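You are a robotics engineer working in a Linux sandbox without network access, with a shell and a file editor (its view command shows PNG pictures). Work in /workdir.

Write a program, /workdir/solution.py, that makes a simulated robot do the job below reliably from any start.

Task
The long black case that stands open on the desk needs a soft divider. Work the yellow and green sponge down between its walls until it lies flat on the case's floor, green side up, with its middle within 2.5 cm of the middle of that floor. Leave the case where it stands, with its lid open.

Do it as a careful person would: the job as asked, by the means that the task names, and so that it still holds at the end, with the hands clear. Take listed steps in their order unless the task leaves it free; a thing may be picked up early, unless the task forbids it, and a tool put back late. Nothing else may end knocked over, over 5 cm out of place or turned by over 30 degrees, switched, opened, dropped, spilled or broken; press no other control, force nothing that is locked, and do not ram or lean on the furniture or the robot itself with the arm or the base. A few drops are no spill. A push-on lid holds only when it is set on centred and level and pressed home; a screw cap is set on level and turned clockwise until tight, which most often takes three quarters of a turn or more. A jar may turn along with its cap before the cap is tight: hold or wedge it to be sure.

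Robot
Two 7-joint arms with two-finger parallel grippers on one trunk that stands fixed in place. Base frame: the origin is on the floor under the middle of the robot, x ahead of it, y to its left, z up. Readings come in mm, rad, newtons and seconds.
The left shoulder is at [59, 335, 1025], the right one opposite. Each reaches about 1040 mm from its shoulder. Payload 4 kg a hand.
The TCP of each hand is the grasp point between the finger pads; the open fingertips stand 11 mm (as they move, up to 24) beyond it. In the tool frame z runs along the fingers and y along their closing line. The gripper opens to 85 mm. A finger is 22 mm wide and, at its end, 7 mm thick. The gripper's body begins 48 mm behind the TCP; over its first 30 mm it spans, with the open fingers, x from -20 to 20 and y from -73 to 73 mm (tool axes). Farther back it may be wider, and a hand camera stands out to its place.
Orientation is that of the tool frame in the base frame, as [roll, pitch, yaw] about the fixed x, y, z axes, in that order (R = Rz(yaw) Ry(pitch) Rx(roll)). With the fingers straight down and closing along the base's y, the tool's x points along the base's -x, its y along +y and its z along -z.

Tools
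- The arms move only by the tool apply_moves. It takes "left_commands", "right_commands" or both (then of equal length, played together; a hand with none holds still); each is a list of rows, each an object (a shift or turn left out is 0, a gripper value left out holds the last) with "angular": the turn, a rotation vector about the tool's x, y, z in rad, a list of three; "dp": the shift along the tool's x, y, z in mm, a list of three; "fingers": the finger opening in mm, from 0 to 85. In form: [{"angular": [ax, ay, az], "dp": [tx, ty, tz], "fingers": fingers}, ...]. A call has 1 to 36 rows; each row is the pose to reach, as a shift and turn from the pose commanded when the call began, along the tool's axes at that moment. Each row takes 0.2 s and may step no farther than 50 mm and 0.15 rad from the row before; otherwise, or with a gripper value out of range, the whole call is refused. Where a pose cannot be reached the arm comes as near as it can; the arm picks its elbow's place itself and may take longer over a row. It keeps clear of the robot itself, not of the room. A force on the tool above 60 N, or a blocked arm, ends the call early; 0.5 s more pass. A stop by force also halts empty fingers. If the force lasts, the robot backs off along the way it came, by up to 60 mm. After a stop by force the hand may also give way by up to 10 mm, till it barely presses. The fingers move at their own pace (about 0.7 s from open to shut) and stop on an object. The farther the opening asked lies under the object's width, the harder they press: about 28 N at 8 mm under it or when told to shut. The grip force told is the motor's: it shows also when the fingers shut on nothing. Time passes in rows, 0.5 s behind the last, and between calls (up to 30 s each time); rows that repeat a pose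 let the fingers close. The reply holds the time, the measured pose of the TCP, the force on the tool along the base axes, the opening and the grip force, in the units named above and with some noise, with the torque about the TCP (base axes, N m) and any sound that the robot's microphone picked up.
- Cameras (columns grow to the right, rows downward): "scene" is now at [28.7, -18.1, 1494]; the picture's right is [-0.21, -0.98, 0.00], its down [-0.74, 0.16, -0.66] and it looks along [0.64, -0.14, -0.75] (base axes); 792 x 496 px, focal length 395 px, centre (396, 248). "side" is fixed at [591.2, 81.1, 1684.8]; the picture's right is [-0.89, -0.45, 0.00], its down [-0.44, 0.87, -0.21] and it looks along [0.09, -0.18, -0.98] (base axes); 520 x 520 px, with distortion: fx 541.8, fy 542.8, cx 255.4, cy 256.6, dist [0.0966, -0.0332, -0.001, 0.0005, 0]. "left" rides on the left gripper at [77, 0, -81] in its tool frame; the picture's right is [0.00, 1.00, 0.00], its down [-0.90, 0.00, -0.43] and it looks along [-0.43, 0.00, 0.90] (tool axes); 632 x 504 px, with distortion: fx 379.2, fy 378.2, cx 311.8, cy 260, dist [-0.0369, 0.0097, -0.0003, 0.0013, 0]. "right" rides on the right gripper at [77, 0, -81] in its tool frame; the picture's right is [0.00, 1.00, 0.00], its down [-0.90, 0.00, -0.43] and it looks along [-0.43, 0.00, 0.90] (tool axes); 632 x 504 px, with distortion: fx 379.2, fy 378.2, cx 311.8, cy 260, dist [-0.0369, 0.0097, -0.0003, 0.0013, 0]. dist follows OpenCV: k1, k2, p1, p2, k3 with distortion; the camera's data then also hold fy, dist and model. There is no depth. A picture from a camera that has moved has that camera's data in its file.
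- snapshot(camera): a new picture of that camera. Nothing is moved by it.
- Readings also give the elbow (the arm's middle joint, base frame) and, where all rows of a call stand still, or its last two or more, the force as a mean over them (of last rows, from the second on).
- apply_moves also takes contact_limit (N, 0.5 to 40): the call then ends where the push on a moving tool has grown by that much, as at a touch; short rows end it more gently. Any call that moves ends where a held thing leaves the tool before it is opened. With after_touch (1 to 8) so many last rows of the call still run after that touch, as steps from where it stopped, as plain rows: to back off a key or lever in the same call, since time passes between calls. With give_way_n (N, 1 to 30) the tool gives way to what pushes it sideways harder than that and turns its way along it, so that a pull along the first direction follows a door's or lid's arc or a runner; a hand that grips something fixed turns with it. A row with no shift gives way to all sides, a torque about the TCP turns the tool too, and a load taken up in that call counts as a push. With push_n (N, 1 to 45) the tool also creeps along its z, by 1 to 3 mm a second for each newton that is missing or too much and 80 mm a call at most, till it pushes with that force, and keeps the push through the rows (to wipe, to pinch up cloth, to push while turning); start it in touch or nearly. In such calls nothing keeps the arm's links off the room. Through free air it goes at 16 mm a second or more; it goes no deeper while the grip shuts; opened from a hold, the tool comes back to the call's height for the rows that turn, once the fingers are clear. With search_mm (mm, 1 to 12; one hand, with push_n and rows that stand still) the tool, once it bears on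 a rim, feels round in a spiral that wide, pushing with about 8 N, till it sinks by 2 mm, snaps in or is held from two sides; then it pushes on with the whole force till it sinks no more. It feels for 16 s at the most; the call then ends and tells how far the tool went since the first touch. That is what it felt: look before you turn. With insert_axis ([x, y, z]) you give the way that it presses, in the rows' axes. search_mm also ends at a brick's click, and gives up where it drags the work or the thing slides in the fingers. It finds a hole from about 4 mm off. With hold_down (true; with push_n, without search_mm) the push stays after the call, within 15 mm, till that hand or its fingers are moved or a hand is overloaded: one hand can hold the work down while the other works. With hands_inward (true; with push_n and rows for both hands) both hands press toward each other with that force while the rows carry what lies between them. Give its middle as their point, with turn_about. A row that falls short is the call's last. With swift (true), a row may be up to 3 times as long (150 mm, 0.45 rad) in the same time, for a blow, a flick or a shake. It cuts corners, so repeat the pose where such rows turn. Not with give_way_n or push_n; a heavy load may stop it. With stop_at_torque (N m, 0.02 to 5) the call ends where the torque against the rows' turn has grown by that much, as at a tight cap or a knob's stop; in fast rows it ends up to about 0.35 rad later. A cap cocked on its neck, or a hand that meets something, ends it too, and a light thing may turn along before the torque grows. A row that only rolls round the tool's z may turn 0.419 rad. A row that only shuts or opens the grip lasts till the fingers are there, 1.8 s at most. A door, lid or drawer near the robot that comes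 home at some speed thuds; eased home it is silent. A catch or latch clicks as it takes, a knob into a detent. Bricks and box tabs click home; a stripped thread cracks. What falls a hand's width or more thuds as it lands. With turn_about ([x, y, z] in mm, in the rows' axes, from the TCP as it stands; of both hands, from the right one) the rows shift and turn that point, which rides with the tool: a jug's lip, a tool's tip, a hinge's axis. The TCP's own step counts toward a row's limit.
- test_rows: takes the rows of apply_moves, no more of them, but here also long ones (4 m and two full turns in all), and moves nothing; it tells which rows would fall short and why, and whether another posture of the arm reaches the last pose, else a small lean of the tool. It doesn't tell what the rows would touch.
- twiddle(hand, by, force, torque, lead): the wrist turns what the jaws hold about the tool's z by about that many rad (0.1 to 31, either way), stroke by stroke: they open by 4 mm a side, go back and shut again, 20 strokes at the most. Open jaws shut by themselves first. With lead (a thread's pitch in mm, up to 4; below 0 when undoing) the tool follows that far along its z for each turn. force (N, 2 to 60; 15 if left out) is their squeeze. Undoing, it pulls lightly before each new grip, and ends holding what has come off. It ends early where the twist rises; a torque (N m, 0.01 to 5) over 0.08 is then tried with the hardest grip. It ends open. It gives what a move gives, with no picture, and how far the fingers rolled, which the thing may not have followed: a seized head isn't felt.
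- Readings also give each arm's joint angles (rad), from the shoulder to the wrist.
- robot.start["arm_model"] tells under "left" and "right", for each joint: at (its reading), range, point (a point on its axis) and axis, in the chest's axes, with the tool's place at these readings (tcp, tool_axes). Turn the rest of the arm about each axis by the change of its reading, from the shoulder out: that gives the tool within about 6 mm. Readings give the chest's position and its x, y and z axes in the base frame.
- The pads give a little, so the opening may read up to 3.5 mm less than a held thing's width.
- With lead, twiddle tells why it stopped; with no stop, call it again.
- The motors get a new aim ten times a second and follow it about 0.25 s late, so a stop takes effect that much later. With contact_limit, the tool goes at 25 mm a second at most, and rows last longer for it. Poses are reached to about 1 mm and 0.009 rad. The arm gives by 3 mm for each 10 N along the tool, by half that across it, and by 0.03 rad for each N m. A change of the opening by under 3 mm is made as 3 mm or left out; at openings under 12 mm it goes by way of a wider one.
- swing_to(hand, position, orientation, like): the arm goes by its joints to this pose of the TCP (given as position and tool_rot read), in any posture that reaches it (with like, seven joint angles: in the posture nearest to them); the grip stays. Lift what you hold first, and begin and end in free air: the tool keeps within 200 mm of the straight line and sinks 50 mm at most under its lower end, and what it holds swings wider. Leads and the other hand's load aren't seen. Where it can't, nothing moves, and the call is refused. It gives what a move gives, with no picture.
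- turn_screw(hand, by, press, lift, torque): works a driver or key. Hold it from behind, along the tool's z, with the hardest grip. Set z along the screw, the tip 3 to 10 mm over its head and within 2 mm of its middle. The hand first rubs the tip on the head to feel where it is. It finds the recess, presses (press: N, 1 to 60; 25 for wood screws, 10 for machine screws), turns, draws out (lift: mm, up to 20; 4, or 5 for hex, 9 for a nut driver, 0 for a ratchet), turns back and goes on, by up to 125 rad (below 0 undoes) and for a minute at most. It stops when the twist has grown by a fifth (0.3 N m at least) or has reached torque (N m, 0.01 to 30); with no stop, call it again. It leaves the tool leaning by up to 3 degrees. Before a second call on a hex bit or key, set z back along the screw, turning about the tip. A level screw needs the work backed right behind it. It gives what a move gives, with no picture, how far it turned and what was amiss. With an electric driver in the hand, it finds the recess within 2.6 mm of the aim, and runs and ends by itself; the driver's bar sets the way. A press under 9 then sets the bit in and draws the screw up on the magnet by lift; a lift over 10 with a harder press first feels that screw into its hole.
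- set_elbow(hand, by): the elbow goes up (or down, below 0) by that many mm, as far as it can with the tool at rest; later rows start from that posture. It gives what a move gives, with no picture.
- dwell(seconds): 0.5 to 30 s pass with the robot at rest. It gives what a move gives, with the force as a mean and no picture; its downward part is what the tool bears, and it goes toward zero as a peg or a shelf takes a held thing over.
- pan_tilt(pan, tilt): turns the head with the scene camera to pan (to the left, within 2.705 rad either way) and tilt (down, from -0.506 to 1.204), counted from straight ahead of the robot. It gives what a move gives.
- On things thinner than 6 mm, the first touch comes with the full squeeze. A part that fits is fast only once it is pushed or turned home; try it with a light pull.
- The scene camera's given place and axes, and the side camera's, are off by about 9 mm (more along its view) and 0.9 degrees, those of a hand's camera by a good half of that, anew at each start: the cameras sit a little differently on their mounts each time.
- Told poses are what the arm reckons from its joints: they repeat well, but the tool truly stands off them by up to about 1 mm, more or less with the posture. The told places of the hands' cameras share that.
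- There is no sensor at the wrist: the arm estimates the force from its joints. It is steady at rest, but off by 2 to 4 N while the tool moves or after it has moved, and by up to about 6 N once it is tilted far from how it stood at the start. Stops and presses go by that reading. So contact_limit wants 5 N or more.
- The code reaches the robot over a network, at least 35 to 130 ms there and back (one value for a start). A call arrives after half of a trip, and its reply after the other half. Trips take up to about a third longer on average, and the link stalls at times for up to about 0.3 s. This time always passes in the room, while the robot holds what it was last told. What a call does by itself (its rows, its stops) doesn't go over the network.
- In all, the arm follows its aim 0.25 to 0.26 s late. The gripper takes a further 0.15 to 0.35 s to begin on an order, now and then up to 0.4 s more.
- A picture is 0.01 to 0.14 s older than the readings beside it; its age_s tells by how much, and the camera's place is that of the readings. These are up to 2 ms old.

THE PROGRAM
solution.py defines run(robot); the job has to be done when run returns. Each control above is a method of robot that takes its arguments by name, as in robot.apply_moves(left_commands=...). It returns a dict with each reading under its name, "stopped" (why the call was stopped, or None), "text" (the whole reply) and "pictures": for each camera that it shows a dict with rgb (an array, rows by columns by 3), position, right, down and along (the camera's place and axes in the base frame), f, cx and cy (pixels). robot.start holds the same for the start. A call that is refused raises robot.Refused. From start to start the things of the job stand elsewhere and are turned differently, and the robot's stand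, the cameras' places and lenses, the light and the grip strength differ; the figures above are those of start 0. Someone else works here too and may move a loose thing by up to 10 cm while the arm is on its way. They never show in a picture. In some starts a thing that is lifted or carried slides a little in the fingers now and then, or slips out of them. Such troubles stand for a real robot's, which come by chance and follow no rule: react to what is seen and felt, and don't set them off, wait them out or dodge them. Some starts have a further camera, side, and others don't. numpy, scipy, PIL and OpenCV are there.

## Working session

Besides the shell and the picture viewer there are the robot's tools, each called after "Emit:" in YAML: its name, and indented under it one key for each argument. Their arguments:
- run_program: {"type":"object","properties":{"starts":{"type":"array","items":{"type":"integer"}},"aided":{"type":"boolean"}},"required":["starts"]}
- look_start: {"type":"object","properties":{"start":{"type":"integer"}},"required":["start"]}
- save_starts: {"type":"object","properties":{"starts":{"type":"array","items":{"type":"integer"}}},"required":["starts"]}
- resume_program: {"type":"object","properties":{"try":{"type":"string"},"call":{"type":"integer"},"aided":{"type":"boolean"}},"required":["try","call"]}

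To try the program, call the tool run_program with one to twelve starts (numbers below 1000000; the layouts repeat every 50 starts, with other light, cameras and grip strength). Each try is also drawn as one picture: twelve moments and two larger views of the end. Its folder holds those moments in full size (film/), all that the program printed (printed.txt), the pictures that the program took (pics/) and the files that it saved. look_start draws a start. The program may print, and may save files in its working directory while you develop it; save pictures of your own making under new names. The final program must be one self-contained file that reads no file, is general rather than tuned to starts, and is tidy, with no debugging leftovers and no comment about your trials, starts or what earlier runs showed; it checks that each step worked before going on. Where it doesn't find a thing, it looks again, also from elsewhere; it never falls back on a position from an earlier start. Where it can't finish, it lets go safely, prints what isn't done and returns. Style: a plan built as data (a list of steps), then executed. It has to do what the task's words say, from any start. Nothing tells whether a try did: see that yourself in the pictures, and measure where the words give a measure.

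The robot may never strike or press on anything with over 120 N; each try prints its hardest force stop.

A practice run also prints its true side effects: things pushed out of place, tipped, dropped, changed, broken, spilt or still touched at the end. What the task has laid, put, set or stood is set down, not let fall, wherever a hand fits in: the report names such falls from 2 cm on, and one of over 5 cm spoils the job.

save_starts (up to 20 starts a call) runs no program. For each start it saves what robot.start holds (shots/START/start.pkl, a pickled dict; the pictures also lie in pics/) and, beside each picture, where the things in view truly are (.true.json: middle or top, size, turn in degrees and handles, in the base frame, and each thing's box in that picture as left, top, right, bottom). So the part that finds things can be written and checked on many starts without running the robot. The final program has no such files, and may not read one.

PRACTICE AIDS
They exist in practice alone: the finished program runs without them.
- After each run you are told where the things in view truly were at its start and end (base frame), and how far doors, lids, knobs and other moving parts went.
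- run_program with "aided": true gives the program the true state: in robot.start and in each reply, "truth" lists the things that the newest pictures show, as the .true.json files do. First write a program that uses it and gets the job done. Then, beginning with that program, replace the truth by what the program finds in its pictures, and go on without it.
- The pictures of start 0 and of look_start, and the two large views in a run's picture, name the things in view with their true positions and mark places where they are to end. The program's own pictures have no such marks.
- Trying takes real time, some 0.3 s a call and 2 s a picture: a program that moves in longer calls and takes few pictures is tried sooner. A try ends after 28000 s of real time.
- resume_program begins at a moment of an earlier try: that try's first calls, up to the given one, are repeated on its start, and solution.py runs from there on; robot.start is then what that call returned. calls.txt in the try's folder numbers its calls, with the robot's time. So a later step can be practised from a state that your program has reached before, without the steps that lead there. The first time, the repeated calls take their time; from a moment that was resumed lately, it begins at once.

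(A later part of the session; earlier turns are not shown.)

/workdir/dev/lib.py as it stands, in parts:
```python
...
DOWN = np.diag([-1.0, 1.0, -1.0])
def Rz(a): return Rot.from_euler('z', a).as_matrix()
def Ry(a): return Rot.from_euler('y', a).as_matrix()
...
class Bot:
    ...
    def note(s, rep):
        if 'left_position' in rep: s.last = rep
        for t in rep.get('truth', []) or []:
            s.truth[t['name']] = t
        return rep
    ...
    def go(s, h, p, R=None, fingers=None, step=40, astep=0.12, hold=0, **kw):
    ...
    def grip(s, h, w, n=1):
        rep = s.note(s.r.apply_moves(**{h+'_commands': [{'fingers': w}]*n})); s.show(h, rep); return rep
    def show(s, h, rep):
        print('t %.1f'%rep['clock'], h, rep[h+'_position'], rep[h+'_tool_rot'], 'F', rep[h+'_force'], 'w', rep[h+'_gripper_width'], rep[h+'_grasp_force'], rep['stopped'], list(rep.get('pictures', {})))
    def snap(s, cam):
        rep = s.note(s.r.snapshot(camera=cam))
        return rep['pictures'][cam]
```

```bash
cd /workdir; ls runs/002_start0 runs/002_start0/*/; cat runs/002_start0/calls.txt | cut -c1-250
```

```text
runs/002_start0:
calls.txt
film
film.png
pics
printed.txt
solution.py

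runs/002_start0/film/:
00_0s.png
01_0s.png
02_5s.png
03_5s.png
04_5s.png
05_5s.png
06_9s.png
07_9s.png
08_9s.png
09_9s.png
10_9s.png
11_9s.png

runs/002_start0/pics/:
000_left.json
000_left.png
000_right.json
000_right.png
000_scene.json
000_scene.png
000_side.json
000_side.png
003_left.json
003_left.png
006_left.json
006_left.png
008_left.json
008_left.png
010_left.json
010_left.png
012_left.json
012_left.png
014_left.json
014_left.png
015_left.json
015_left.png
016_scene.json
016_scene.png
1 1.4 s apply_moves
2 3.9 s apply_moves
3 4.0 s snapshot
4 5.0 s apply_moves
5 5.1 s snapshot
6 6.0 s apply_moves
7 6.1 s snapshot
8 7.1 s apply_moves
9 7.2 s snapshot
10 8.1 s apply_moves
11 8.2 s snapshot
12 9.0 s apply_moves
13 9.0 s snapshot
14 9.1 s snapshot
15 9.2 s snapshot
```

View /workdir/runs/002_start0/film.png

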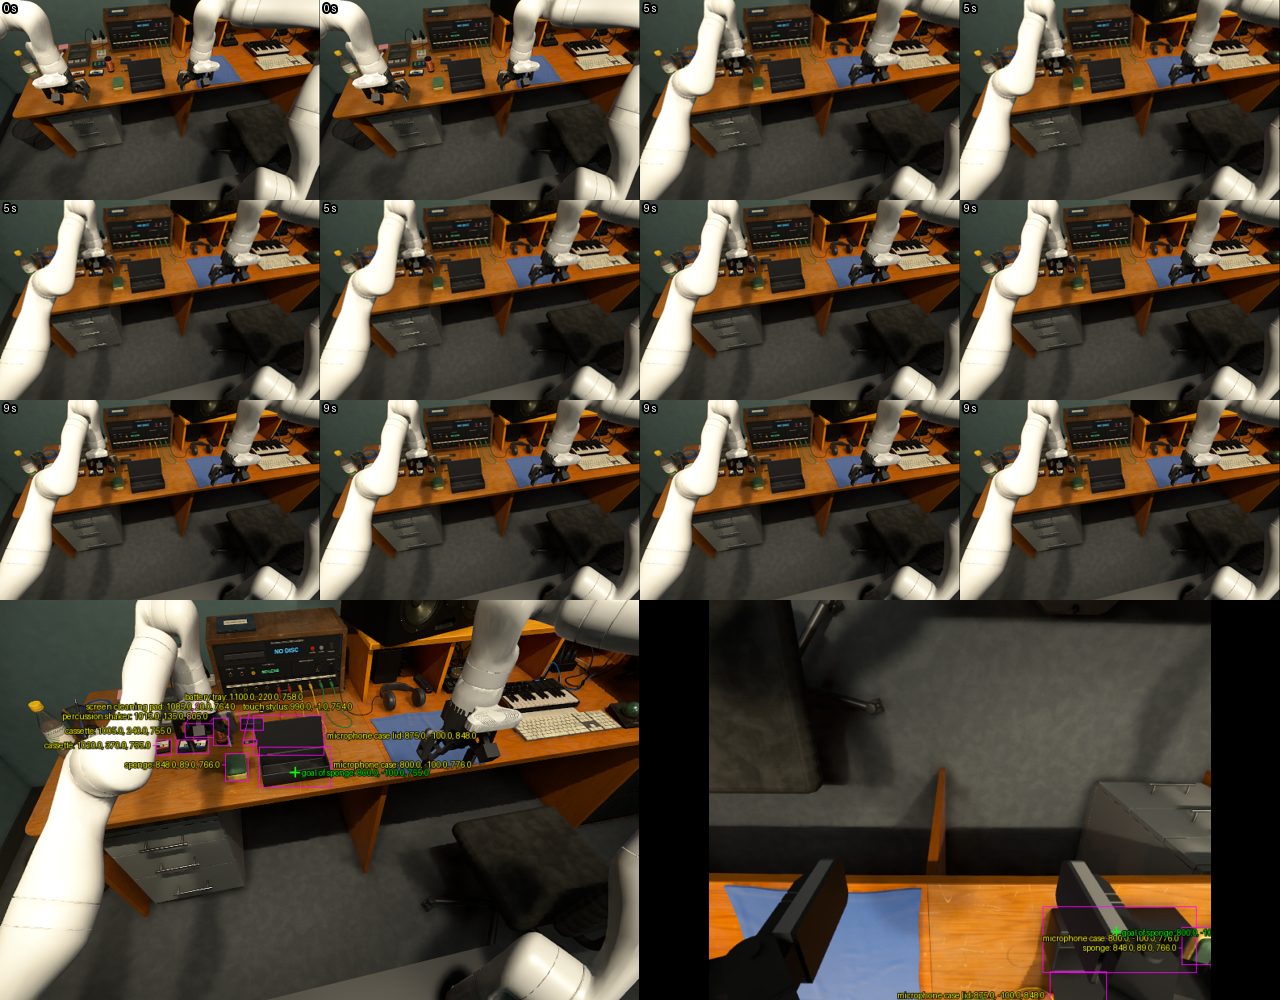

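```bash
cd /workdir; cat >> dev/lib.py <<'EOF'
def lean(th, yaw=0.0, flip=True):
    th=np.radians(th)
    R = Rz(np.radians(yaw)) @ Ry(-th) @ DOWN
    return R @ Rz(np.pi) if flip else R
def roll(b,h,a):
    n=int(np.ceil(abs(a)/0.35))
    rep=b.note(b.r.apply_moves(**{h+'_commands':[{'angular':[0,0,a*(i+1)/n]} for i in range(n)]})); b.show(h,rep)
def joints(b,h): print('   J', b.last[h+'_joint angles'], b.last[h+'_elbow'])
EOF
cat > dev/e1.py <<'EOF'
def run(robot):
    b = Bot(robot)
    sp = np.array(b.truth['sponge']['centre']); c = np.array(b.truth['microphone case inside']['top'])
    b.go('right', [480,-380,1050], DOWN)
    roll(b,'right',np.pi); roll(b,'left',-np.pi)
    joints(b,'left'); joints(b,'right')
    for p,R in [([sp[0]-20, sp[1], 930], lean(30)), ([sp[0], sp[1], 850], lean(30)), ([sp[0]-20, sp[1], 930], lean(30)),([c[0]-20, c[1], 930], lean(35)), ([c[0]-10, c[1], 860], lean(35)), ([c[0]-50, c[1], 950], lean(35)), ([500,300,1030],lean(20))]:
        rep=b.go('left', p, R); joints(b,'left')
        if p[0]>600: b.snap('left')
    print(rep['truth'])
    for p,R in [([c[0]-20, c[1], 950], lean(25)), ([c[0]-10, c[1], 880], lean(25)),([c[0]-60, c[1]-50, 930], lean(40,20))]:
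        b.go('right', p, R); joints(b,'right')
        b.snap('right')
    b.snap('scene')
EOF
cat dev/lib.py dev/e1.py > solution.py
```

```text
(no output)
```

Emit:
run_program:
  starts: [4]
  aided: true

```text
start 4: the program ran to its end; ended at 30 s after 23 calls; force stops 0; side effects: none; picture: runs/003_start4/film.png
truly, at the start (base frame, mm): sponge middle [750.0, 111.0, 766.0]; microphone case inside top [750.0, -100.0, 755.0], turned -90.0 degrees; microphone case middle [750.0, -100.0, 776.0], turned -90.0 degrees; microphone case lid middle [825.0, -100.0, 848.0], turned to 115.0 degrees (shut 0.0, open 115.0)
truly, at the end (base frame, mm): sponge middle [750.0, 111.0, 766.0]; microphone case inside top [750.0, -100.0, 755.0], turned -90.0 degrees; microphone case lid middle [825.0, -100.0, 848.0], turned to 115.0 degrees (shut 0.0, open 115.0); microphone case middle [750.0, -100.0, 776.0], turned -90.0 degrees; touch stylus middle [940.0, 0.0, 754.0], turned -85.0 degrees; yellow patch lead middle [1030.0, -214.0, 769.0]; red patch lead middle [1038.0, -137.0, 769.0]; percussion shaker middle [965.0, 135.0, 805.0], turned -90.0 degrees; screen cleaning pad middle [1035.0, 20.0, 764.0], turned -98.0 degrees; green patch lead middle [1049.0, -316.0, 771.0]
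truly, parts that move: microphone case lid turns from 0 (shut) to 115 (open) degrees: 115 at the start, 115 to 115 on the way, 115 at the end; tape stop key slides from 0 (shut) to 4 (open) mm: -0 at the start, -0 to -0 on the way, -0 at the end
t 2.4 right [480.5, -378.8, 1050.2] [-3.142, -0.002, 3.142] F [-0.8, 0.6, -0.4] w 85.3 0.0 None []
t 6.2 right [479.5, -380.3, 1050.2] [3.136, -0.002, -0.002] F [0.4, 1.6, 0.0] w 85.3 0.0 None []
t 9.1 left [503.9, 202.3, 989.9] [-3.14, -0.005, 0.002] F [0.8, 0.0, -0.2] w 85.3 0.1 None []
   J [1.07, 0.862, 1.604, 1.557, -0.864, 1.6, 0.51] [226.0, 52.1, 1293.9]
   J [0.742, 0.532, 1.395, 1.546, -0.522, 1.497, 0.661] [229.0, -189.8, 1384.0]
t 11.3 left [729.6, 110.3, 929.0] [3.138, -0.52, -0.002] F [0.6, 2.3, 0.0] w 85.3 0.1 None []
   J [1.0, 1.138, 1.491, 1.342, -1.316, 1.107, 0.374] [277.0, 13.0, 1196.0]
t 12.6 left [750.2, 112.0, 850.2] [3.14, -0.52, -0.002] F [0.1, 1.1, 2.3] w 85.3 0.1 None []
   J [0.951, 1.246, 1.395, 1.34, -1.417, 0.998, 0.415] [301.0, 10.1, 1152.9]
t 14.0 left [729.7, 110.4, 930.0] [-3.142, -0.522, 0.007] F [0.5, 1.3, 1.8] w 85.3 0.2 None []
   J [1.004, 1.141, 1.499, 1.34, -1.314, 1.108, 0.36] [275.9, 11.1, 1194.0]
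t 16.7 left [729.7, -99.8, 929.5] [-3.138, -0.616, -0.003] F [0.8, 1.2, 2.1] w 85.3 0.1 None []
   J [1.119, 1.297, 1.58, 0.881, -1.223, 1.148, -0.236] [247.8, -30.9, 1131.8]
t 18.5 left [740.2, -100.2, 860.4] [-3.14, -0.611, -0.001] F [0.6, 1.1, 0.6] w 85.3 0.1 None []
   J [1.108, 1.391, 1.538, 0.904, -1.278, 1.059, -0.229] [254.8, -35.9, 1094.0]
t 20.6 left [699.4, -99.7, 948.4] [-3.14, -0.611, -0.003] F [0.2, 1.4, 0.7] w 85.3 0.1 None []
   J [1.197, 1.258, 1.599, 0.981, -1.206, 1.166, -0.199] [217.9, -40.0, 1148.0]
t 23.6 left [499.6, 300.3, 1029.9] [3.137, -0.349, 0.003] F [1.3, -0.7, 1.9] w 85.3 0.0 None []
   J [1.215, 0.654, 1.84, 1.892, -0.887, 1.229, 0.815] [164.1, 89.9, 1355.0]
[{'name': 'sponge', 'centre': [750.0, 111.0, 766.0], 'corners': [[795.0, 81.0, 779.0], [795.0, 141.0, 753.0], [705.0, 141.0, 753.0], [705.0, 81.0, 753.0]], 'top_z': 782.0}, {'name': 'microphone case inside', 'top': [750.0, -100.0, 755.0], 'size': [210.0, 90.0], 'yaw': -90.0}]
t 26.4 right [729.3, -98.6, 950.8] [-3.133, -0.431, -0.002] F [1.2, 0.2, -0.9] w 85.3 0.0 None []
   J [0.897, 0.991, 1.229, 1.166, -0.99, 1.103, 0.171] [289.3, -58.1, 1249.9]
t 27.6 right [739.8, -100.8, 879.3] [3.14, -0.44, 0.002] F [0.6, 0.2, -0.6] w 85.3 0.1 None []
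   J [0.887, 1.082, 1.169, 1.23, -1.065, 0.97, 0.227] [304.1, -45.9, 1217.1]
t 29.3 right [689.5, -149.4, 930.5] [3.138, -0.7, 0.349] F [1.0, 2.3, 0.3] w 85.3 0.2 None []
   J [0.576, 0.595, 0.49, 1.766, -1.264, 0.339, 1.213] [263.1, -205.1, 1371.9]
```

```bash
cd /workdir; cat > dev/mont.py <<'EOF'
import sys,glob
from PIL import Image, ImageDraw
def mont(files,out,cols=3,w=632,gamma=1.0,crop=None):
    ims=[Image.open(f).convert('RGB') for f in files]
    if crop: ims=[i.crop(crop) for i in ims]
    ims=[i.resize((w,int(w*i.height/i.width)),Image.LANCZOS) for i in ims]
    h=max(i.height for i in ims); rows=(len(ims)+cols-1)//cols
    W=Image.new('RGB',(w*cols,h*rows))
    for k,(i,f) in enumerate(zip(ims,files)):
        if gamma!=1: i=i.point(lambda v:255*(v/255)**gamma)
        ImageDraw.Draw(i).text((3,3),'/'.join(f.split('/')[-3::2]),fill=(255,255,0))
        W.paste(i,((k%cols)*w,(k//cols)*h))
    W.save(out)
if __name__=='__main__':
    import argparse
    a=argparse.ArgumentParser(); a.add_argument('f',nargs='+'); a.add_argument('-c',type=int,default=3); a.add_argument('-w',type=int,default=632); a.add_argument('-g',type=float,default=1); a.add_argument('-o',default='/tmp/m.png'); a.add_argument('--crop',type=int,nargs=4)
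    a=a.parse_args(); mont(a.f,a.o,a.c,a.w,a.g,a.crop)
EOF
python3 dev/mont.py $(ls runs/003_start4/pics/*.png | grep -v 000_ | head -9)
```

```text
(no output)
```

View /tmp/m.png

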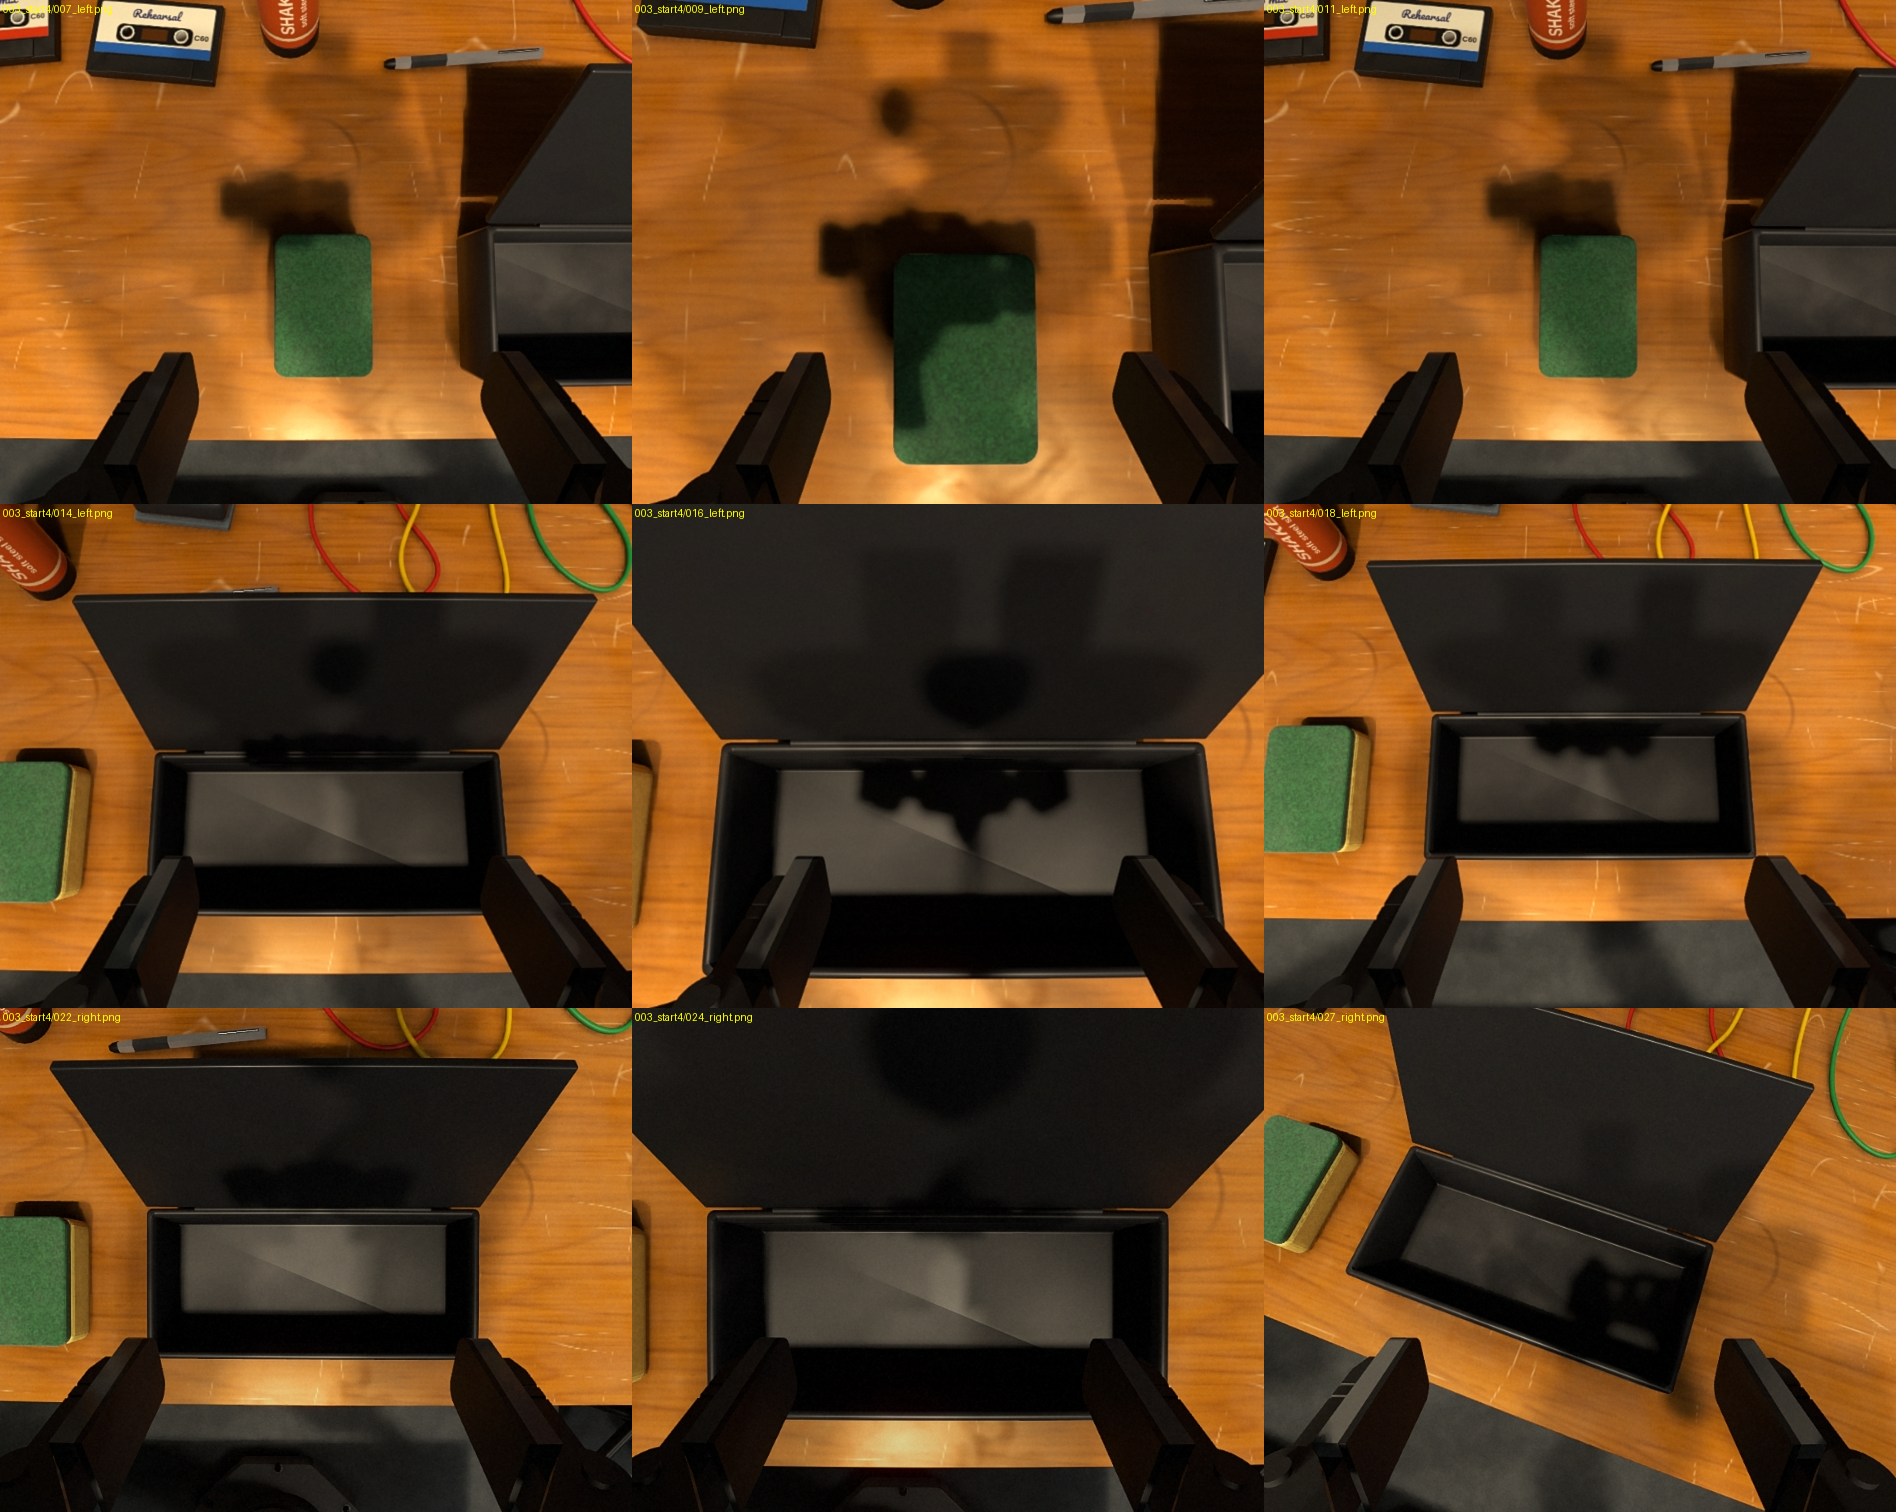

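```bash
cd /workdir; cat >> dev/lib.py <<'EOF'
def tr(b):
    s=b.truth['sponge']; c=b.truth['microphone case inside']
    print('      S',s['centre'],s['corners'],s['top_z'],'C',c['top'],c['yaw'])
EOF
cat > dev/e1.py <<'EOF'
def run(robot):
    b = Bot(robot)
    sp = np.array(b.truth['sponge']['centre']); c = np.array(b.truth['microphone case inside']['top'])
    b.go('right', [450,-420,1050], DOWN)
    roll(b,'left',-np.pi)
    R=lean(28); h='left'
    b.go(h,[sp[0]-20, sp[1], 900], R); b.snap(h)
    b.go(h,[sp[0]-5, sp[1], 810], R)
    b.go(h,[sp[0]-5, sp[1], 778], R, step=8,contact_limit=10); tr(b)
    for w in (66,60,54,48):
        b.grip(h,w); tr(b)
    b.snap(h)
    b.go(h,[sp[0]-5, sp[1], 845], R, step=15); tr(b); b.snap(h)
    b.go(h,[c[0]-5, c[1], 845], R, step=25); tr(b); b.snap(h)
    for z in range(830,782,-5):
        rep=b.go(h,[c[0]-5, c[1], z], R, step=5,hold=2); tr(b)
        if z%15==5: b.snap(h)
        if rep['stopped']: break
    b.snap(h)
    b.grip(h,75); tr(b)
    b.go(h,[c[0]-15, c[1], 880], R, step=15); tr(b); b.snap(h); b.snap('side')
EOF
cat dev/lib.py dev/e1.py > solution.py
```

```text
(no output)
```

Emit:
run_program:
  starts: [4]
  aided: true

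```text
start 4: the program ran to its end; ended at 36 s after 34 calls; force stops 0; side effects: none; picture: runs/004_start4/film.png
truly, at the start (base frame, mm): sponge middle [750.0, 111.0, 766.0]; microphone case inside top [750.0, -100.0, 755.0], turned -90.0 degrees; microphone case middle [750.0, -100.0, 776.0], turned -90.0 degrees; microphone case lid middle [825.0, -100.0, 848.0], turned to 115.0 degrees (shut 0.0, open 115.0)
truly, at the end (base frame, mm): sponge middle [750.0, -100.0, 783.0]; microphone case inside top [750.0, -100.0, 755.0], turned -90.0 degrees; microphone case lid middle [825.0, -100.0, 848.0], turned to 115.0 degrees (shut 0.0, open 115.0); microphone case middle [750.0, -100.0, 776.0], turned -90.0 degrees; touch stylus middle [940.0, 0.0, 754.0], turned -85.0 degrees; red patch lead middle [1038.0, -137.0, 769.0]; yellow patch lead middle [1030.0, -214.0, 769.0]; percussion shaker middle [965.0, 135.0, 805.0], turned -90.0 degrees; screen cleaning pad middle [1035.0, 20.0, 764.0], turned -98.0 degrees; green patch lead middle [1049.0, -316.0, 771.0]; dusting brush middle [1120.0, 11.0, 756.0], turned -87.0 degrees; cassette middle [955.0, 240.0, 755.0], turned -96.0 degrees; rechargeable battery middle [1050.0, 189.0, 761.0], turned 0.0 degrees
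truly, parts that move: microphone case lid turns from 0 (shut) to 115 (open) degrees: 115 at the start, 115 to 115 on the way, 115 at the end; tape stop key slides from 0 (shut) to 4 (open) mm: -0 at the start, -0 to -0 on the way, -0 at the end
6.2 None []
      S [751.0, -100.0, 811.0] [[796.0, -131.0, 803.0], [796.0, -70.0, 803.0], [706.0, -70.0, 801.0], [706.0, -131.0, 801.0]] 831.0 C [750.0, -100.0, 755.0] -90.0
t 24.6 left [745.1, -99.8, 815.5] [3.14, -0.492, -0.001] F [-0.1, 0.8, 5.8] w 49.7 5.6 None []
      S [751.0, -100.0, 808.0] [[796.0, -131.0, 803.0], [796.0, -70.0, 803.0], [706.0, -70.0, 798.0], [706.0, -130.0, 799.0]] 831.0 C [750.0, -100.0, 755.0] -90.0
t 26.1 left [744.5, -99.7, 809.1] [-3.142, -0.494, -0.002] F [0.0, 1.5, 4.3] w 49.1 5.7 None []
      S [750.0, -100.0, 799.0] [[795.0, -131.0, 803.0], [796.0, -70.0, 803.0], [708.0, -69.0, 806.0], [708.0, -130.0, 806.0]] 829.0 C [750.0, -100.0, 755.0] -90.0
t 27.3 left [745.0, -100.3, 805.2] [-3.14, -0.487, 0.005] F [0.0, 0.9, 4.8] w 49.1 5.5 None []
      S [750.0, -100.0, 796.0] [[795.0, -131.0, 803.0], [795.0, -70.0, 803.0], [708.0, -70.0, 801.0], [708.0, -130.0, 801.0]] 827.0 C [750.0, -100.0, 755.0] -90.0
t 28.7 left [745.3, -100.2, 799.9] [-3.141, -0.49, -0.003] F [-0.8, 1.2, 5.8] w 49.1 6.1 None []
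      S [750.0, -100.0, 791.0] [[794.0, -131.0, 801.0], [795.0, -70.0, 802.0], [708.0, -70.0, 795.0], [708.0, -130.0, 795.0]] 824.0 C [750.0, -100.0, 755.0] -90.0
t 30.0 left [744.6, -99.5, 794.8] [-3.141, -0.49, -0.002] F [0.0, 1.0, 4.1] w 49.1 6.1 None []
      S [750.0, -99.0, 784.0] [[795.0, -129.0, 788.0], [795.0, -70.0, 788.0], [708.0, -69.0, 791.0], [708.0, -130.0, 791.0]] 814.0 C [750.0, -100.0, 755.0] -90.0
t 31.2 left [744.9, -100.3, 790.1] [-3.14, -0.483, 0.005] F [-0.3, 0.4, 3.4] w 49.1 5.7 None []
      S [750.0, -100.0, 780.0] [[795.0, -130.0, 783.0], [795.0, -70.0, 783.0], [708.0, -69.0, 762.0], [708.0, -130.0, 788.0]] 809.0 C [750.0, -100.0, 755.0] -90.0
t 32.6 left [745.1, -100.0, 785.7] [3.136, -0.492, 0.002] F [-0.5, 1.5, 3.3] w 49.1 5.7 None []
      S [750.0, -100.0, 776.0] [[795.0, -130.0, 779.0], [795.0, -70.0, 779.0], [708.0, -70.0, 784.0], [708.0, -130.0, 784.0]] 805.0 C [750.0, -100.0, 755.0] -90.0
t 33.9 left [746.0, -99.8, 783.8] [3.138, -0.483, 0.002] F [0.8, 1.0, 0.9] w 75.1 0.0 None []
      S [750.0, -100.0, 783.0] [[795.0, -130.0, 781.0], [795.0, -70.0, 781.0], [705.0, -70.0, 784.0], [705.0, -130.0, 784.0]] 809.0 C [750.0, -100.0, 755.0] -90.0
t 36.0 left [733.7, -100.4, 880.3] [3.134, -0.495, 0.002] F [0.2, 0.8, 0.8] w 75.1 0.0 None []
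      S [750.0, -100.0, 783.0] [[795.0, -130.0, 781.0], [795.0, -70.0, 782.0], [705.0, -70.0, 784.0], [705.0, -130.0, 784.0]] 810.0 C [750.0, -100.0, 755.0] -90.0
```

```bash
cd /workdir; head -30 runs/004_start4/printed.txt; cat runs/004_start4/calls.txt | tr '\n' ';'; python3 dev/mont.py $(ls runs/004_start4/pics/*.png | grep -v 000_ | tail -9) -w 520
```

```text
t 1.8 right [449.2, -420.4, 1050.5] [3.138, 0.0, -3.14] F [0.3, 3.0, -0.8] w 85.3 0.0 None []
t 4.6 left [503.8, 202.8, 990.7] [-3.14, -0.007, 0.0] F [1.1, 0.3, -0.6] w 85.3 0.0 None []
t 6.6 left [729.9, 110.8, 897.3] [3.14, -0.478, 0.005] F [-0.2, 1.5, 0.9] w 85.3 0.1 None []
t 7.9 left [744.6, 111.2, 810.2] [3.138, -0.492, -0.004] F [0.5, 0.5, 1.7] w 85.3 0.0 None []
t 9.8 left [745.4, 111.0, 778.0] [3.14, -0.49, 0.005] F [0.9, 1.3, 1.3] w 85.3 0.1 None []
      S [750.0, 111.0, 766.0] [[795.0, 81.0, 779.0], [795.0, 141.0, 753.0], [705.0, 141.0, 753.0], [705.0, 81.0, 753.0]] 782.0 C [750.0, -100.0, 755.0] -90.0
t 10.9 left [745.3, 110.8, 777.8] [3.14, -0.49, 0.003] F [0.9, 1.4, 1.4] w 66.3 0.0 None []
      S [750.0, 111.0, 766.0] [[795.0, 81.0, 779.0], [795.0, 141.0, 753.0], [705.0, 141.0, 753.0], [705.0, 81.0, 753.0]] 782.0 C [750.0, -100.0, 755.0] -90.0
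t 11.9 left [745.2, 110.8, 778.4] [3.14, -0.49, 0.005] F [0.4, 1.0, 2.1] w 60.8 1.5 None []
      S [750.0, 111.0, 766.0] [[795.0, 81.0, 779.0], [795.0, 141.0, 767.0], [706.0, 141.0, 753.0], [706.0, 81.0, 753.0]] 782.0 C [750.0, -100.0, 755.0] -90.0
t 13.1 left [745.1, 110.6, 779.3] [-3.135, -0.492, 0.0] F [-0.5, 1.0, 3.5] w 54.9 4.2 None []
      S [751.0, 111.0, 766.0] [[795.0, 81.0, 779.0], [795.0, 141.0, 753.0], [706.0, 141.0, 753.0], [706.0, 81.0, 753.0]] 782.0 C [750.0, -100.0, 755.0] -90.0
t 14.3 left [744.9, 110.5, 779.7] [-3.135, -0.494, 0.0] F [-0.6, 1.0, 4.5] w 49.1 6.4 None []
      S [751.0, 111.0, 766.0] [[795.0, 80.0, 767.0], [795.0, 141.0, 753.0], [707.0, 141.0, 754.0], [706.0, 80.0, 753.0]] 782.0 C [750.0, -100.0, 755.0] -90.0
t 16.0 left [745.5, 111.9, 842.8] [3.14, -0.482, 0.003] F [1.4, 1.5, 0.9] w 49.1 5.0 None []
      S [752.0, 112.0, 826.0] [[795.0, 81.0, 813.0], [796.0, 143.0, 814.0], [708.0, 143.0, 814.0], [708.0, 81.0, 814.0]] 843.0 C [750.0, -100.0, 755.0] -90.0
t 18.6 left [744.7, -99.8, 845.6] [3.14, -0.492, -0.002] F [0.7, -0.3, 0.4] w 49.1 4.7 None []
      S [751.0, -99.0, 829.0] [[795.0, -131.0, 817.0], [795.0, -69.0, 817.0], [707.0, -68.0, 817.0], [707.0, -130.0, 816.0]] 846.0 C [750.0, -100.0, 755.0] -90.0
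t 20.5 left [744.5, -100.8, 831.1] [3.138, -0.492, -0.002] F [0.2, 1.1, 3.2] w 49.1 5.2 None []
      S [751.0, -100.0, 817.0] [[795.0, -131.0, 805.0], [796.0, -70.0, 805.0], [707.0, -69.0, 804.0], [707.0, -131.0, 804.0]] 833.0 C [750.0, -100.0, 755.0] -90.0
t 22.1 left [744.7, -99.7, 825.7] [3.14, -0.484, -0.002] F [-0.3, 1.5, 4.4] w 49.1 5.7 None []
      S [751.0, -100.0, 814.0] [[795.0, -131.0, 804.0], [796.0, -70.0, 804.0], [706.0, -70.0, 802.0], [706.0, -131.0, 803.0]] 832.0 C [750.0, -100.0, 755.0] -90.0
t 23.4 left [745.2, -100.4, 819.9] [-3.135, -0.487, 0.001] F [-0.2, 1.3, 5.8] w 49.1 6.2 None []
      S [751.0, -100.0, 811.0] [[796.0, -131.0, 803.0], [796.0, -70.0, 803.0], [706.0, -70.0, 801.0], [706.0, -131.0, 801.0]] 831.0 C [750.0, -100.0, 755.0] -90.0
t 24.6 left [745.1, -99.8, 815.5] [3.14, -0.492, -0.001] F [-0.1, 0.8, 5.8] w 49.7 5.6 None []
      S [751.0, -100.0, 808.0] [[796.0, -131.0, 803.0], [796.0, -70.0, 803.0], [706.0, -70.0, 798.0], [706.0, -130.0, 799.0]] 831.0 C [750.0, -100.0, 755.0] -90.0
t 26.1 left [744.5, -99.7, 809.1] [-3.142, -0.494, -0.002] F [0.0, 1.5, 4.3] w 49.1 5.7 None []
      S [750.0, -100.0, 799.0] [[795.0, -131.0, 803.0], [796.0, -70.0, 803.0], [708.0, -69.0, 806.0], [708.0, -130.0, 806.0]] 829.0 C [750.0, -100.0, 755.0] -90.0
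t 27.3 left [745.0, -100.3, 805.2] [-3.14, -0.487, 0.005] F [0.0, 0.9, 4.8] w 49.1 5.5 None []
      S [750.0, -100.0, 796.0] [[795.0, -131.0, 803.0], [795.0, -70.0, 803.0], [708.0, -70.0, 801.0], [708.0, -130.0, 801.0]] 827.0 C [750.0, -100.0, 755.0] -90.0
1 1.8 s apply_moves;2 4.6 s apply_moves;3 6.6 s apply_moves;4 6.7 s snapshot;5 7.9 s apply_moves;6 9.8 s apply_moves;7 10.9 s apply_moves;8 11.9 s apply_moves;9 13.1 s apply_moves;10 14.3 s apply_moves;11 14.4 s snapshot;12 16.0 s apply_moves;13 16.1 s snapshot;14 18.6 s apply_moves;15 18.7 s snapshot;16 20.5 s apply_moves;17 20.6 s snapshot;18 22.1 s apply_moves;19 23.4 s apply_moves;20 24.6 s apply_moves;21 24.7 s snapshot;22 26.1 s apply_moves;23 27.3 s apply_moves;24 28.7 s apply_moves;25 28.8 s snapshot;26 30.0 s apply_moves;27 31.2 s apply_moves;28 32.6 s apply_moves;29 32.6 s snapshot;30 32.7 s snapshot;31 33.9 s apply_moves;32 36.0 s apply_moves;33 36.0 s snapshot;34 36.1 s snapshot;
```

View /tmp/m.png

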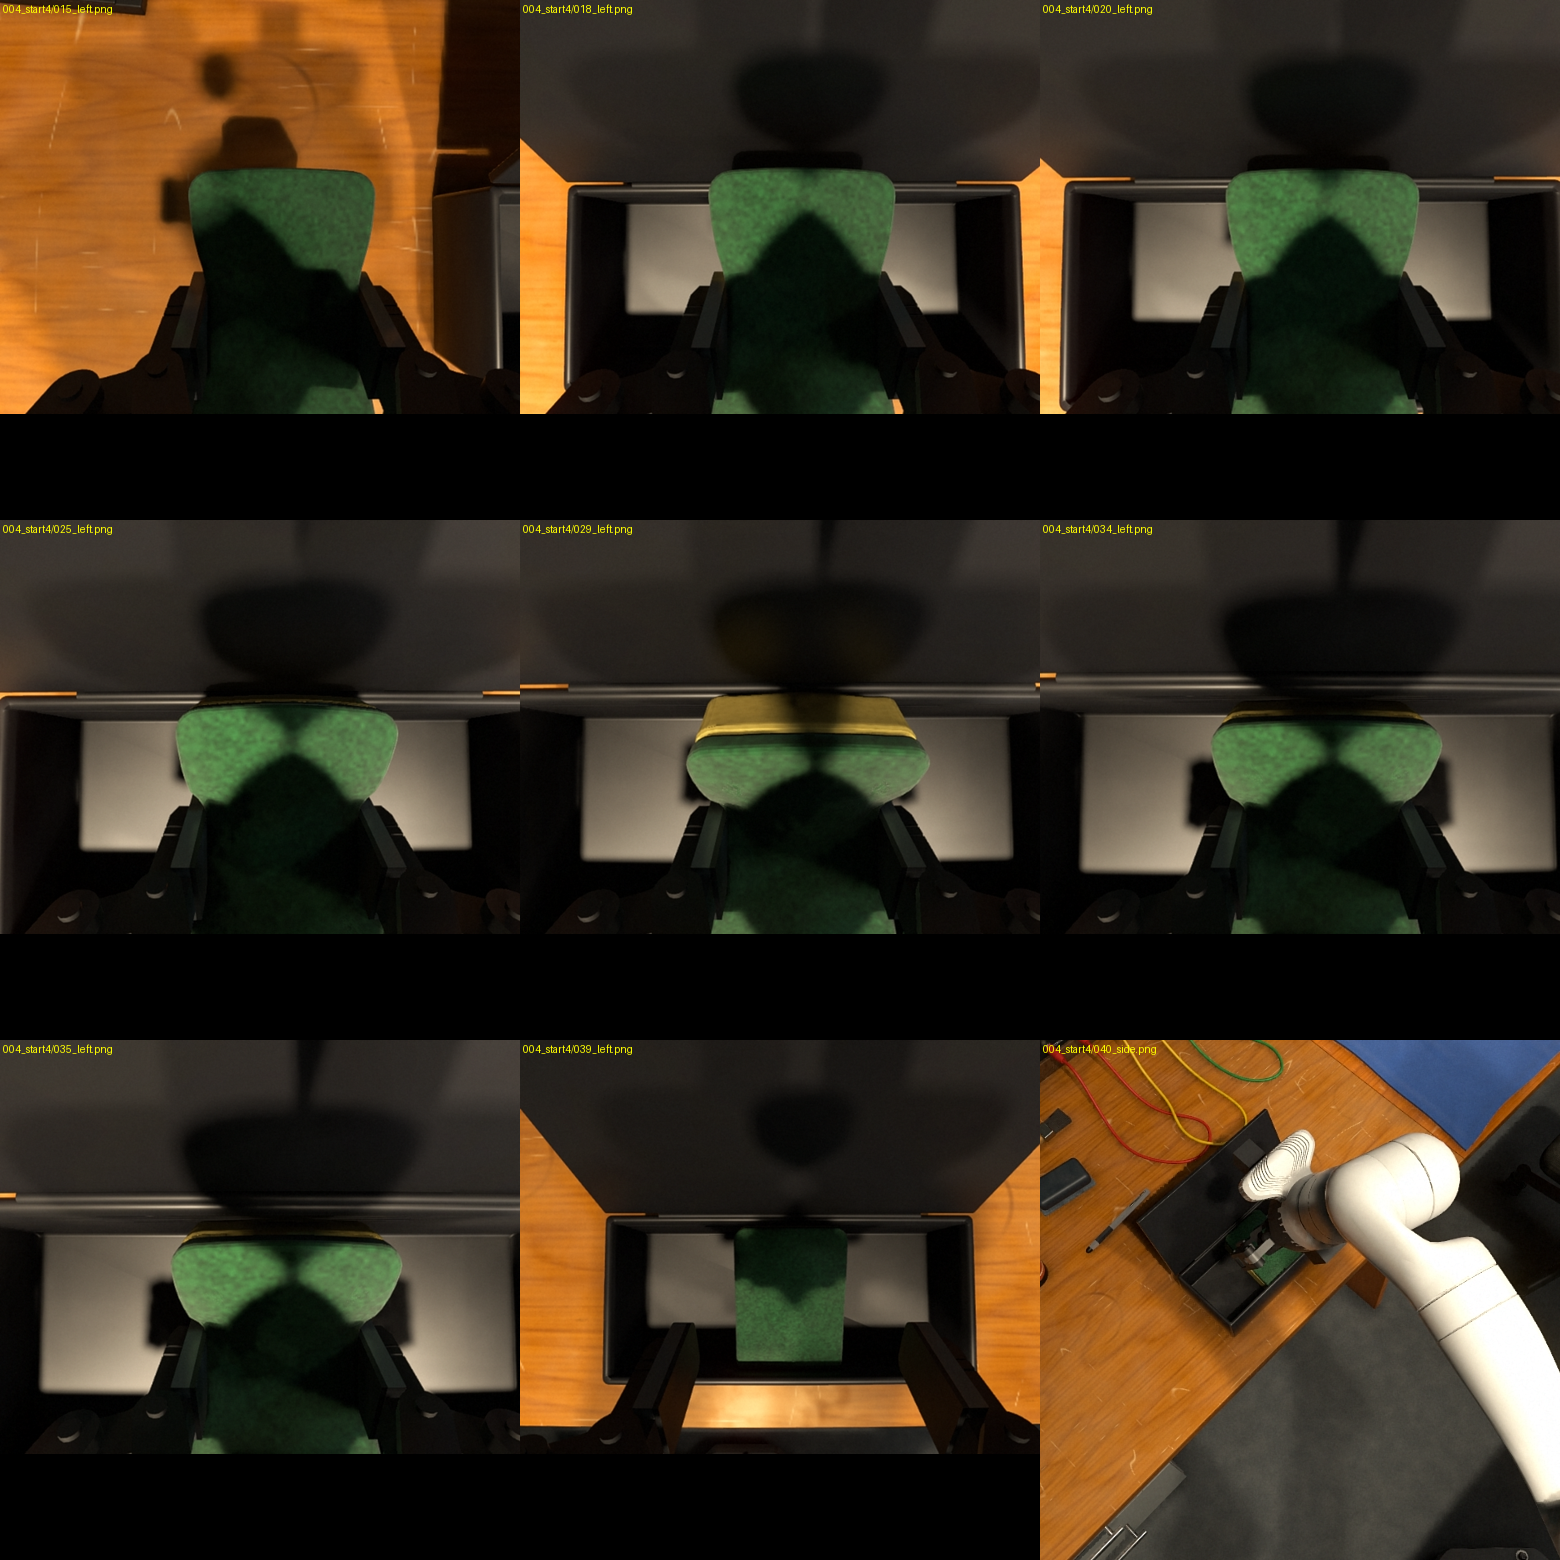

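```bash
cd /workdir; cat > dev/e1.py <<'EOF'
def run(robot):
    b = Bot(robot)
    b.note(robot.dwell(seconds=0.5))
    c = np.array([750,-100,755.])
    th=28; R=lean(th); h='left'; t=np.radians(th)
    b.grip(h,28)
    TIP=23
    corner=R@np.array([-11,0,TIP])
    def at(x,z): return np.array([c[0]+x,c[1],z])-corner
    for x in (-27,21,-27,21,-3):
        print('press',x)
        b.go(h,at(x,820),R,step=20)
        for z in (795,785,780,775):
            rep=b.go(h,at(x,z),R,step=5,hold=2); tr(b)
        b.go(h,at(x,820),R,step=10); tr(b)
    b.grip(h,85)
    b.go(h,[c[0]-15, c[1], 880], R, step=15); tr(b); b.snap(h)
    b.go(h,[c[0]-15, c[1]+120, 880], R, step=15); tr(b); b.snap(h)
EOF
cat dev/lib.py dev/e1.py > solution.py
```

```text
(no output)
```

Emit:
resume_program:
  try: "runs/004_start4"
  call: 33
  aided: true

```text
start 4: the program ran to its end; ended at 90 s after 37 calls; force stops 0; side effects: none; picture: runs/005_start4/film.png
truly, at the start (base frame, mm): sponge middle [750.0, 111.0, 766.0]; microphone case inside top [750.0, -100.0, 755.0], turned -90.0 degrees; microphone case middle [750.0, -100.0, 776.0], turned -90.0 degrees; microphone case lid middle [825.0, -100.0, 848.0], turned to 115.0 degrees (shut 0.0, open 115.0)
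truly, at the end (base frame, mm): sponge middle [748.0, -100.0, 771.0]; microphone case inside top [747.0, -100.0, 755.0], turned -90.0 degrees; microphone case lid middle [822.0, -100.0, 848.0], turned to 115.0 degrees (shut 0.0, open 115.0); microphone case middle [747.0, -100.0, 776.0], turned -90.0 degrees; touch stylus middle [940.0, 0.0, 754.0], turned -85.0 degrees; percussion shaker middle [965.0, 135.0, 805.0], turned -90.0 degrees; screen cleaning pad middle [1035.0, 20.0, 764.0], turned -98.0 degrees; cassette middle [955.0, 240.0, 755.0], turned -96.0 degrees; red patch lead middle [1038.0, -137.0, 769.0]; rechargeable battery middle [1050.0, 189.0, 761.0], turned 0.0 degrees; rechargeable battery middle [1050.0, 219.0, 761.0], turned 0.0 degrees; yellow patch lead middle [1030.0, -214.0, 769.0]; battery tray middle [1050.0, 220.0, 758.0], turned -90.0 degrees; dusting brush middle [1120.0, 11.0, 756.0], turned -87.0 degrees; rechargeable battery middle [1050.0, 251.0, 761.0], turned 0.0 degrees; cassette middle [970.0, 370.0, 755.0], turned -86.0 degrees
truly, parts that move: microphone case lid turns from 0 (shut) to 115 (open) degrees: 115 at the start, 115 to 115 on the way, 115 at the end; tape stop key slides from 0 (shut) to 4 (open) mm: -0 at the start, -0 to -0 on the way, -0 at the end
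0.6, 803.6] [3.138, -0.491, -0.002] F [0.4, 1.4, 7.5] w 28.1 0.5 None []
      S [748.0, -100.0, 770.0] [[791.0, -131.0, 770.0], [791.0, -70.0, 771.0], [704.0, -70.0, 783.0], [703.0, -129.0, 783.0]] 787.0 C [747.0, -100.0, 755.0] -90.0
t 75.6 left [769.7, -99.2, 840.0] [-3.136, -0.483, 0.003] F [1.0, 0.7, 1.7] w 27.6 0.0 None []
      S [748.0, -100.0, 771.0] [[791.0, -130.0, 783.0], [791.0, -71.0, 784.0], [704.0, -70.0, 783.0], [703.0, -129.0, 783.0]] 787.0 C [747.0, -100.0, 755.0] -90.0
press -3
t 76.7 left [745.9, -100.2, 845.5] [-3.141, -0.492, 0.004] F [1.6, 1.4, 1.0] w 27.6 0.0 None []
t 78.9 left [745.2, -99.8, 820.5] [3.141, -0.492, -0.006] F [0.1, 1.1, 2.3] w 27.6 0.1 None []
      S [748.0, -100.0, 771.0] [[791.0, -130.0, 783.0], [791.0, -71.0, 784.0], [704.0, -70.0, 783.0], [703.0, -129.0, 783.0]] 787.0 C [747.0, -100.0, 755.0] -90.0
t 80.5 left [746.4, -100.1, 810.9] [3.141, -0.485, 0.003] F [1.0, 1.3, 3.6] w 27.6 0.2 None []
      S [748.0, -100.0, 771.0] [[791.0, -130.0, 784.0], [792.0, -71.0, 784.0], [704.0, -70.0, 783.0], [703.0, -129.0, 783.0]] 787.0 C [747.0, -100.0, 755.0] -90.0
t 81.9 left [746.0, -100.3, 807.6] [-3.141, -0.489, 0.004] F [0.8, 1.7, 5.9] w 28.1 0.1 None []
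      S [748.0, -100.0, 771.0] [[791.0, -130.0, 784.0], [791.0, -71.0, 784.0], [704.0, -70.0, 783.0], [703.0, -129.0, 783.0]] 787.0 C [747.0, -100.0, 755.0] -90.0
t 83.3 left [746.8, -100.2, 803.3] [3.14, -0.494, -0.004] F [0.6, 0.8, 8.6] w 28.1 0.2 None []
      S [748.0, -100.0, 770.0] [[791.0, -131.0, 771.0], [791.0, -71.0, 783.0], [704.0, -70.0, 783.0], [704.0, -129.0, 783.0]] 786.0 C [747.0, -100.0, 755.0] -90.0
t 84.9 left [745.3, -99.7, 840.0] [3.142, -0.485, -0.005] F [0.8, 0.9, 1.2] w 27.6 0.1 None []
      S [748.0, -100.0, 771.0] [[791.0, -130.0, 783.0], [792.0, -71.0, 783.0], [704.0, -70.0, 783.0], [703.0, -129.0, 783.0]] 787.0 C [747.0, -100.0, 755.0] -90.0
t 86.7 left [745.4, -99.3, 839.5] [-3.14, -0.485, -0.005] F [0.6, 1.1, 1.5] w 84.8 0.1 None []
t 87.9 left [735.0, -100.2, 880.4] [3.141, -0.487, 0.004] F [-0.2, 1.0, 0.8] w 84.8 0.0 None []
      S [748.0, -100.0, 771.0] [[791.0, -130.0, 783.0], [792.0, -71.0, 783.0], [704.0, -70.0, 783.0], [703.0, -129.0, 783.0]] 787.0 C [747.0, -100.0, 755.0] -90.0
t 90.4 left [735.0, 19.5, 879.6] [3.14, -0.487, 0.004] F [-0.6, 0.3, 1.3] w 84.8 0.0 None []
      S [748.0, -100.0, 771.0] [[791.0, -130.0, 783.0], [792.0, -71.0, 783.0], [704.0, -70.0, 783.0], [703.0, -129.0, 783.0]] 787.0 C [747.0, -100.0, 755.0] -90.0
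```

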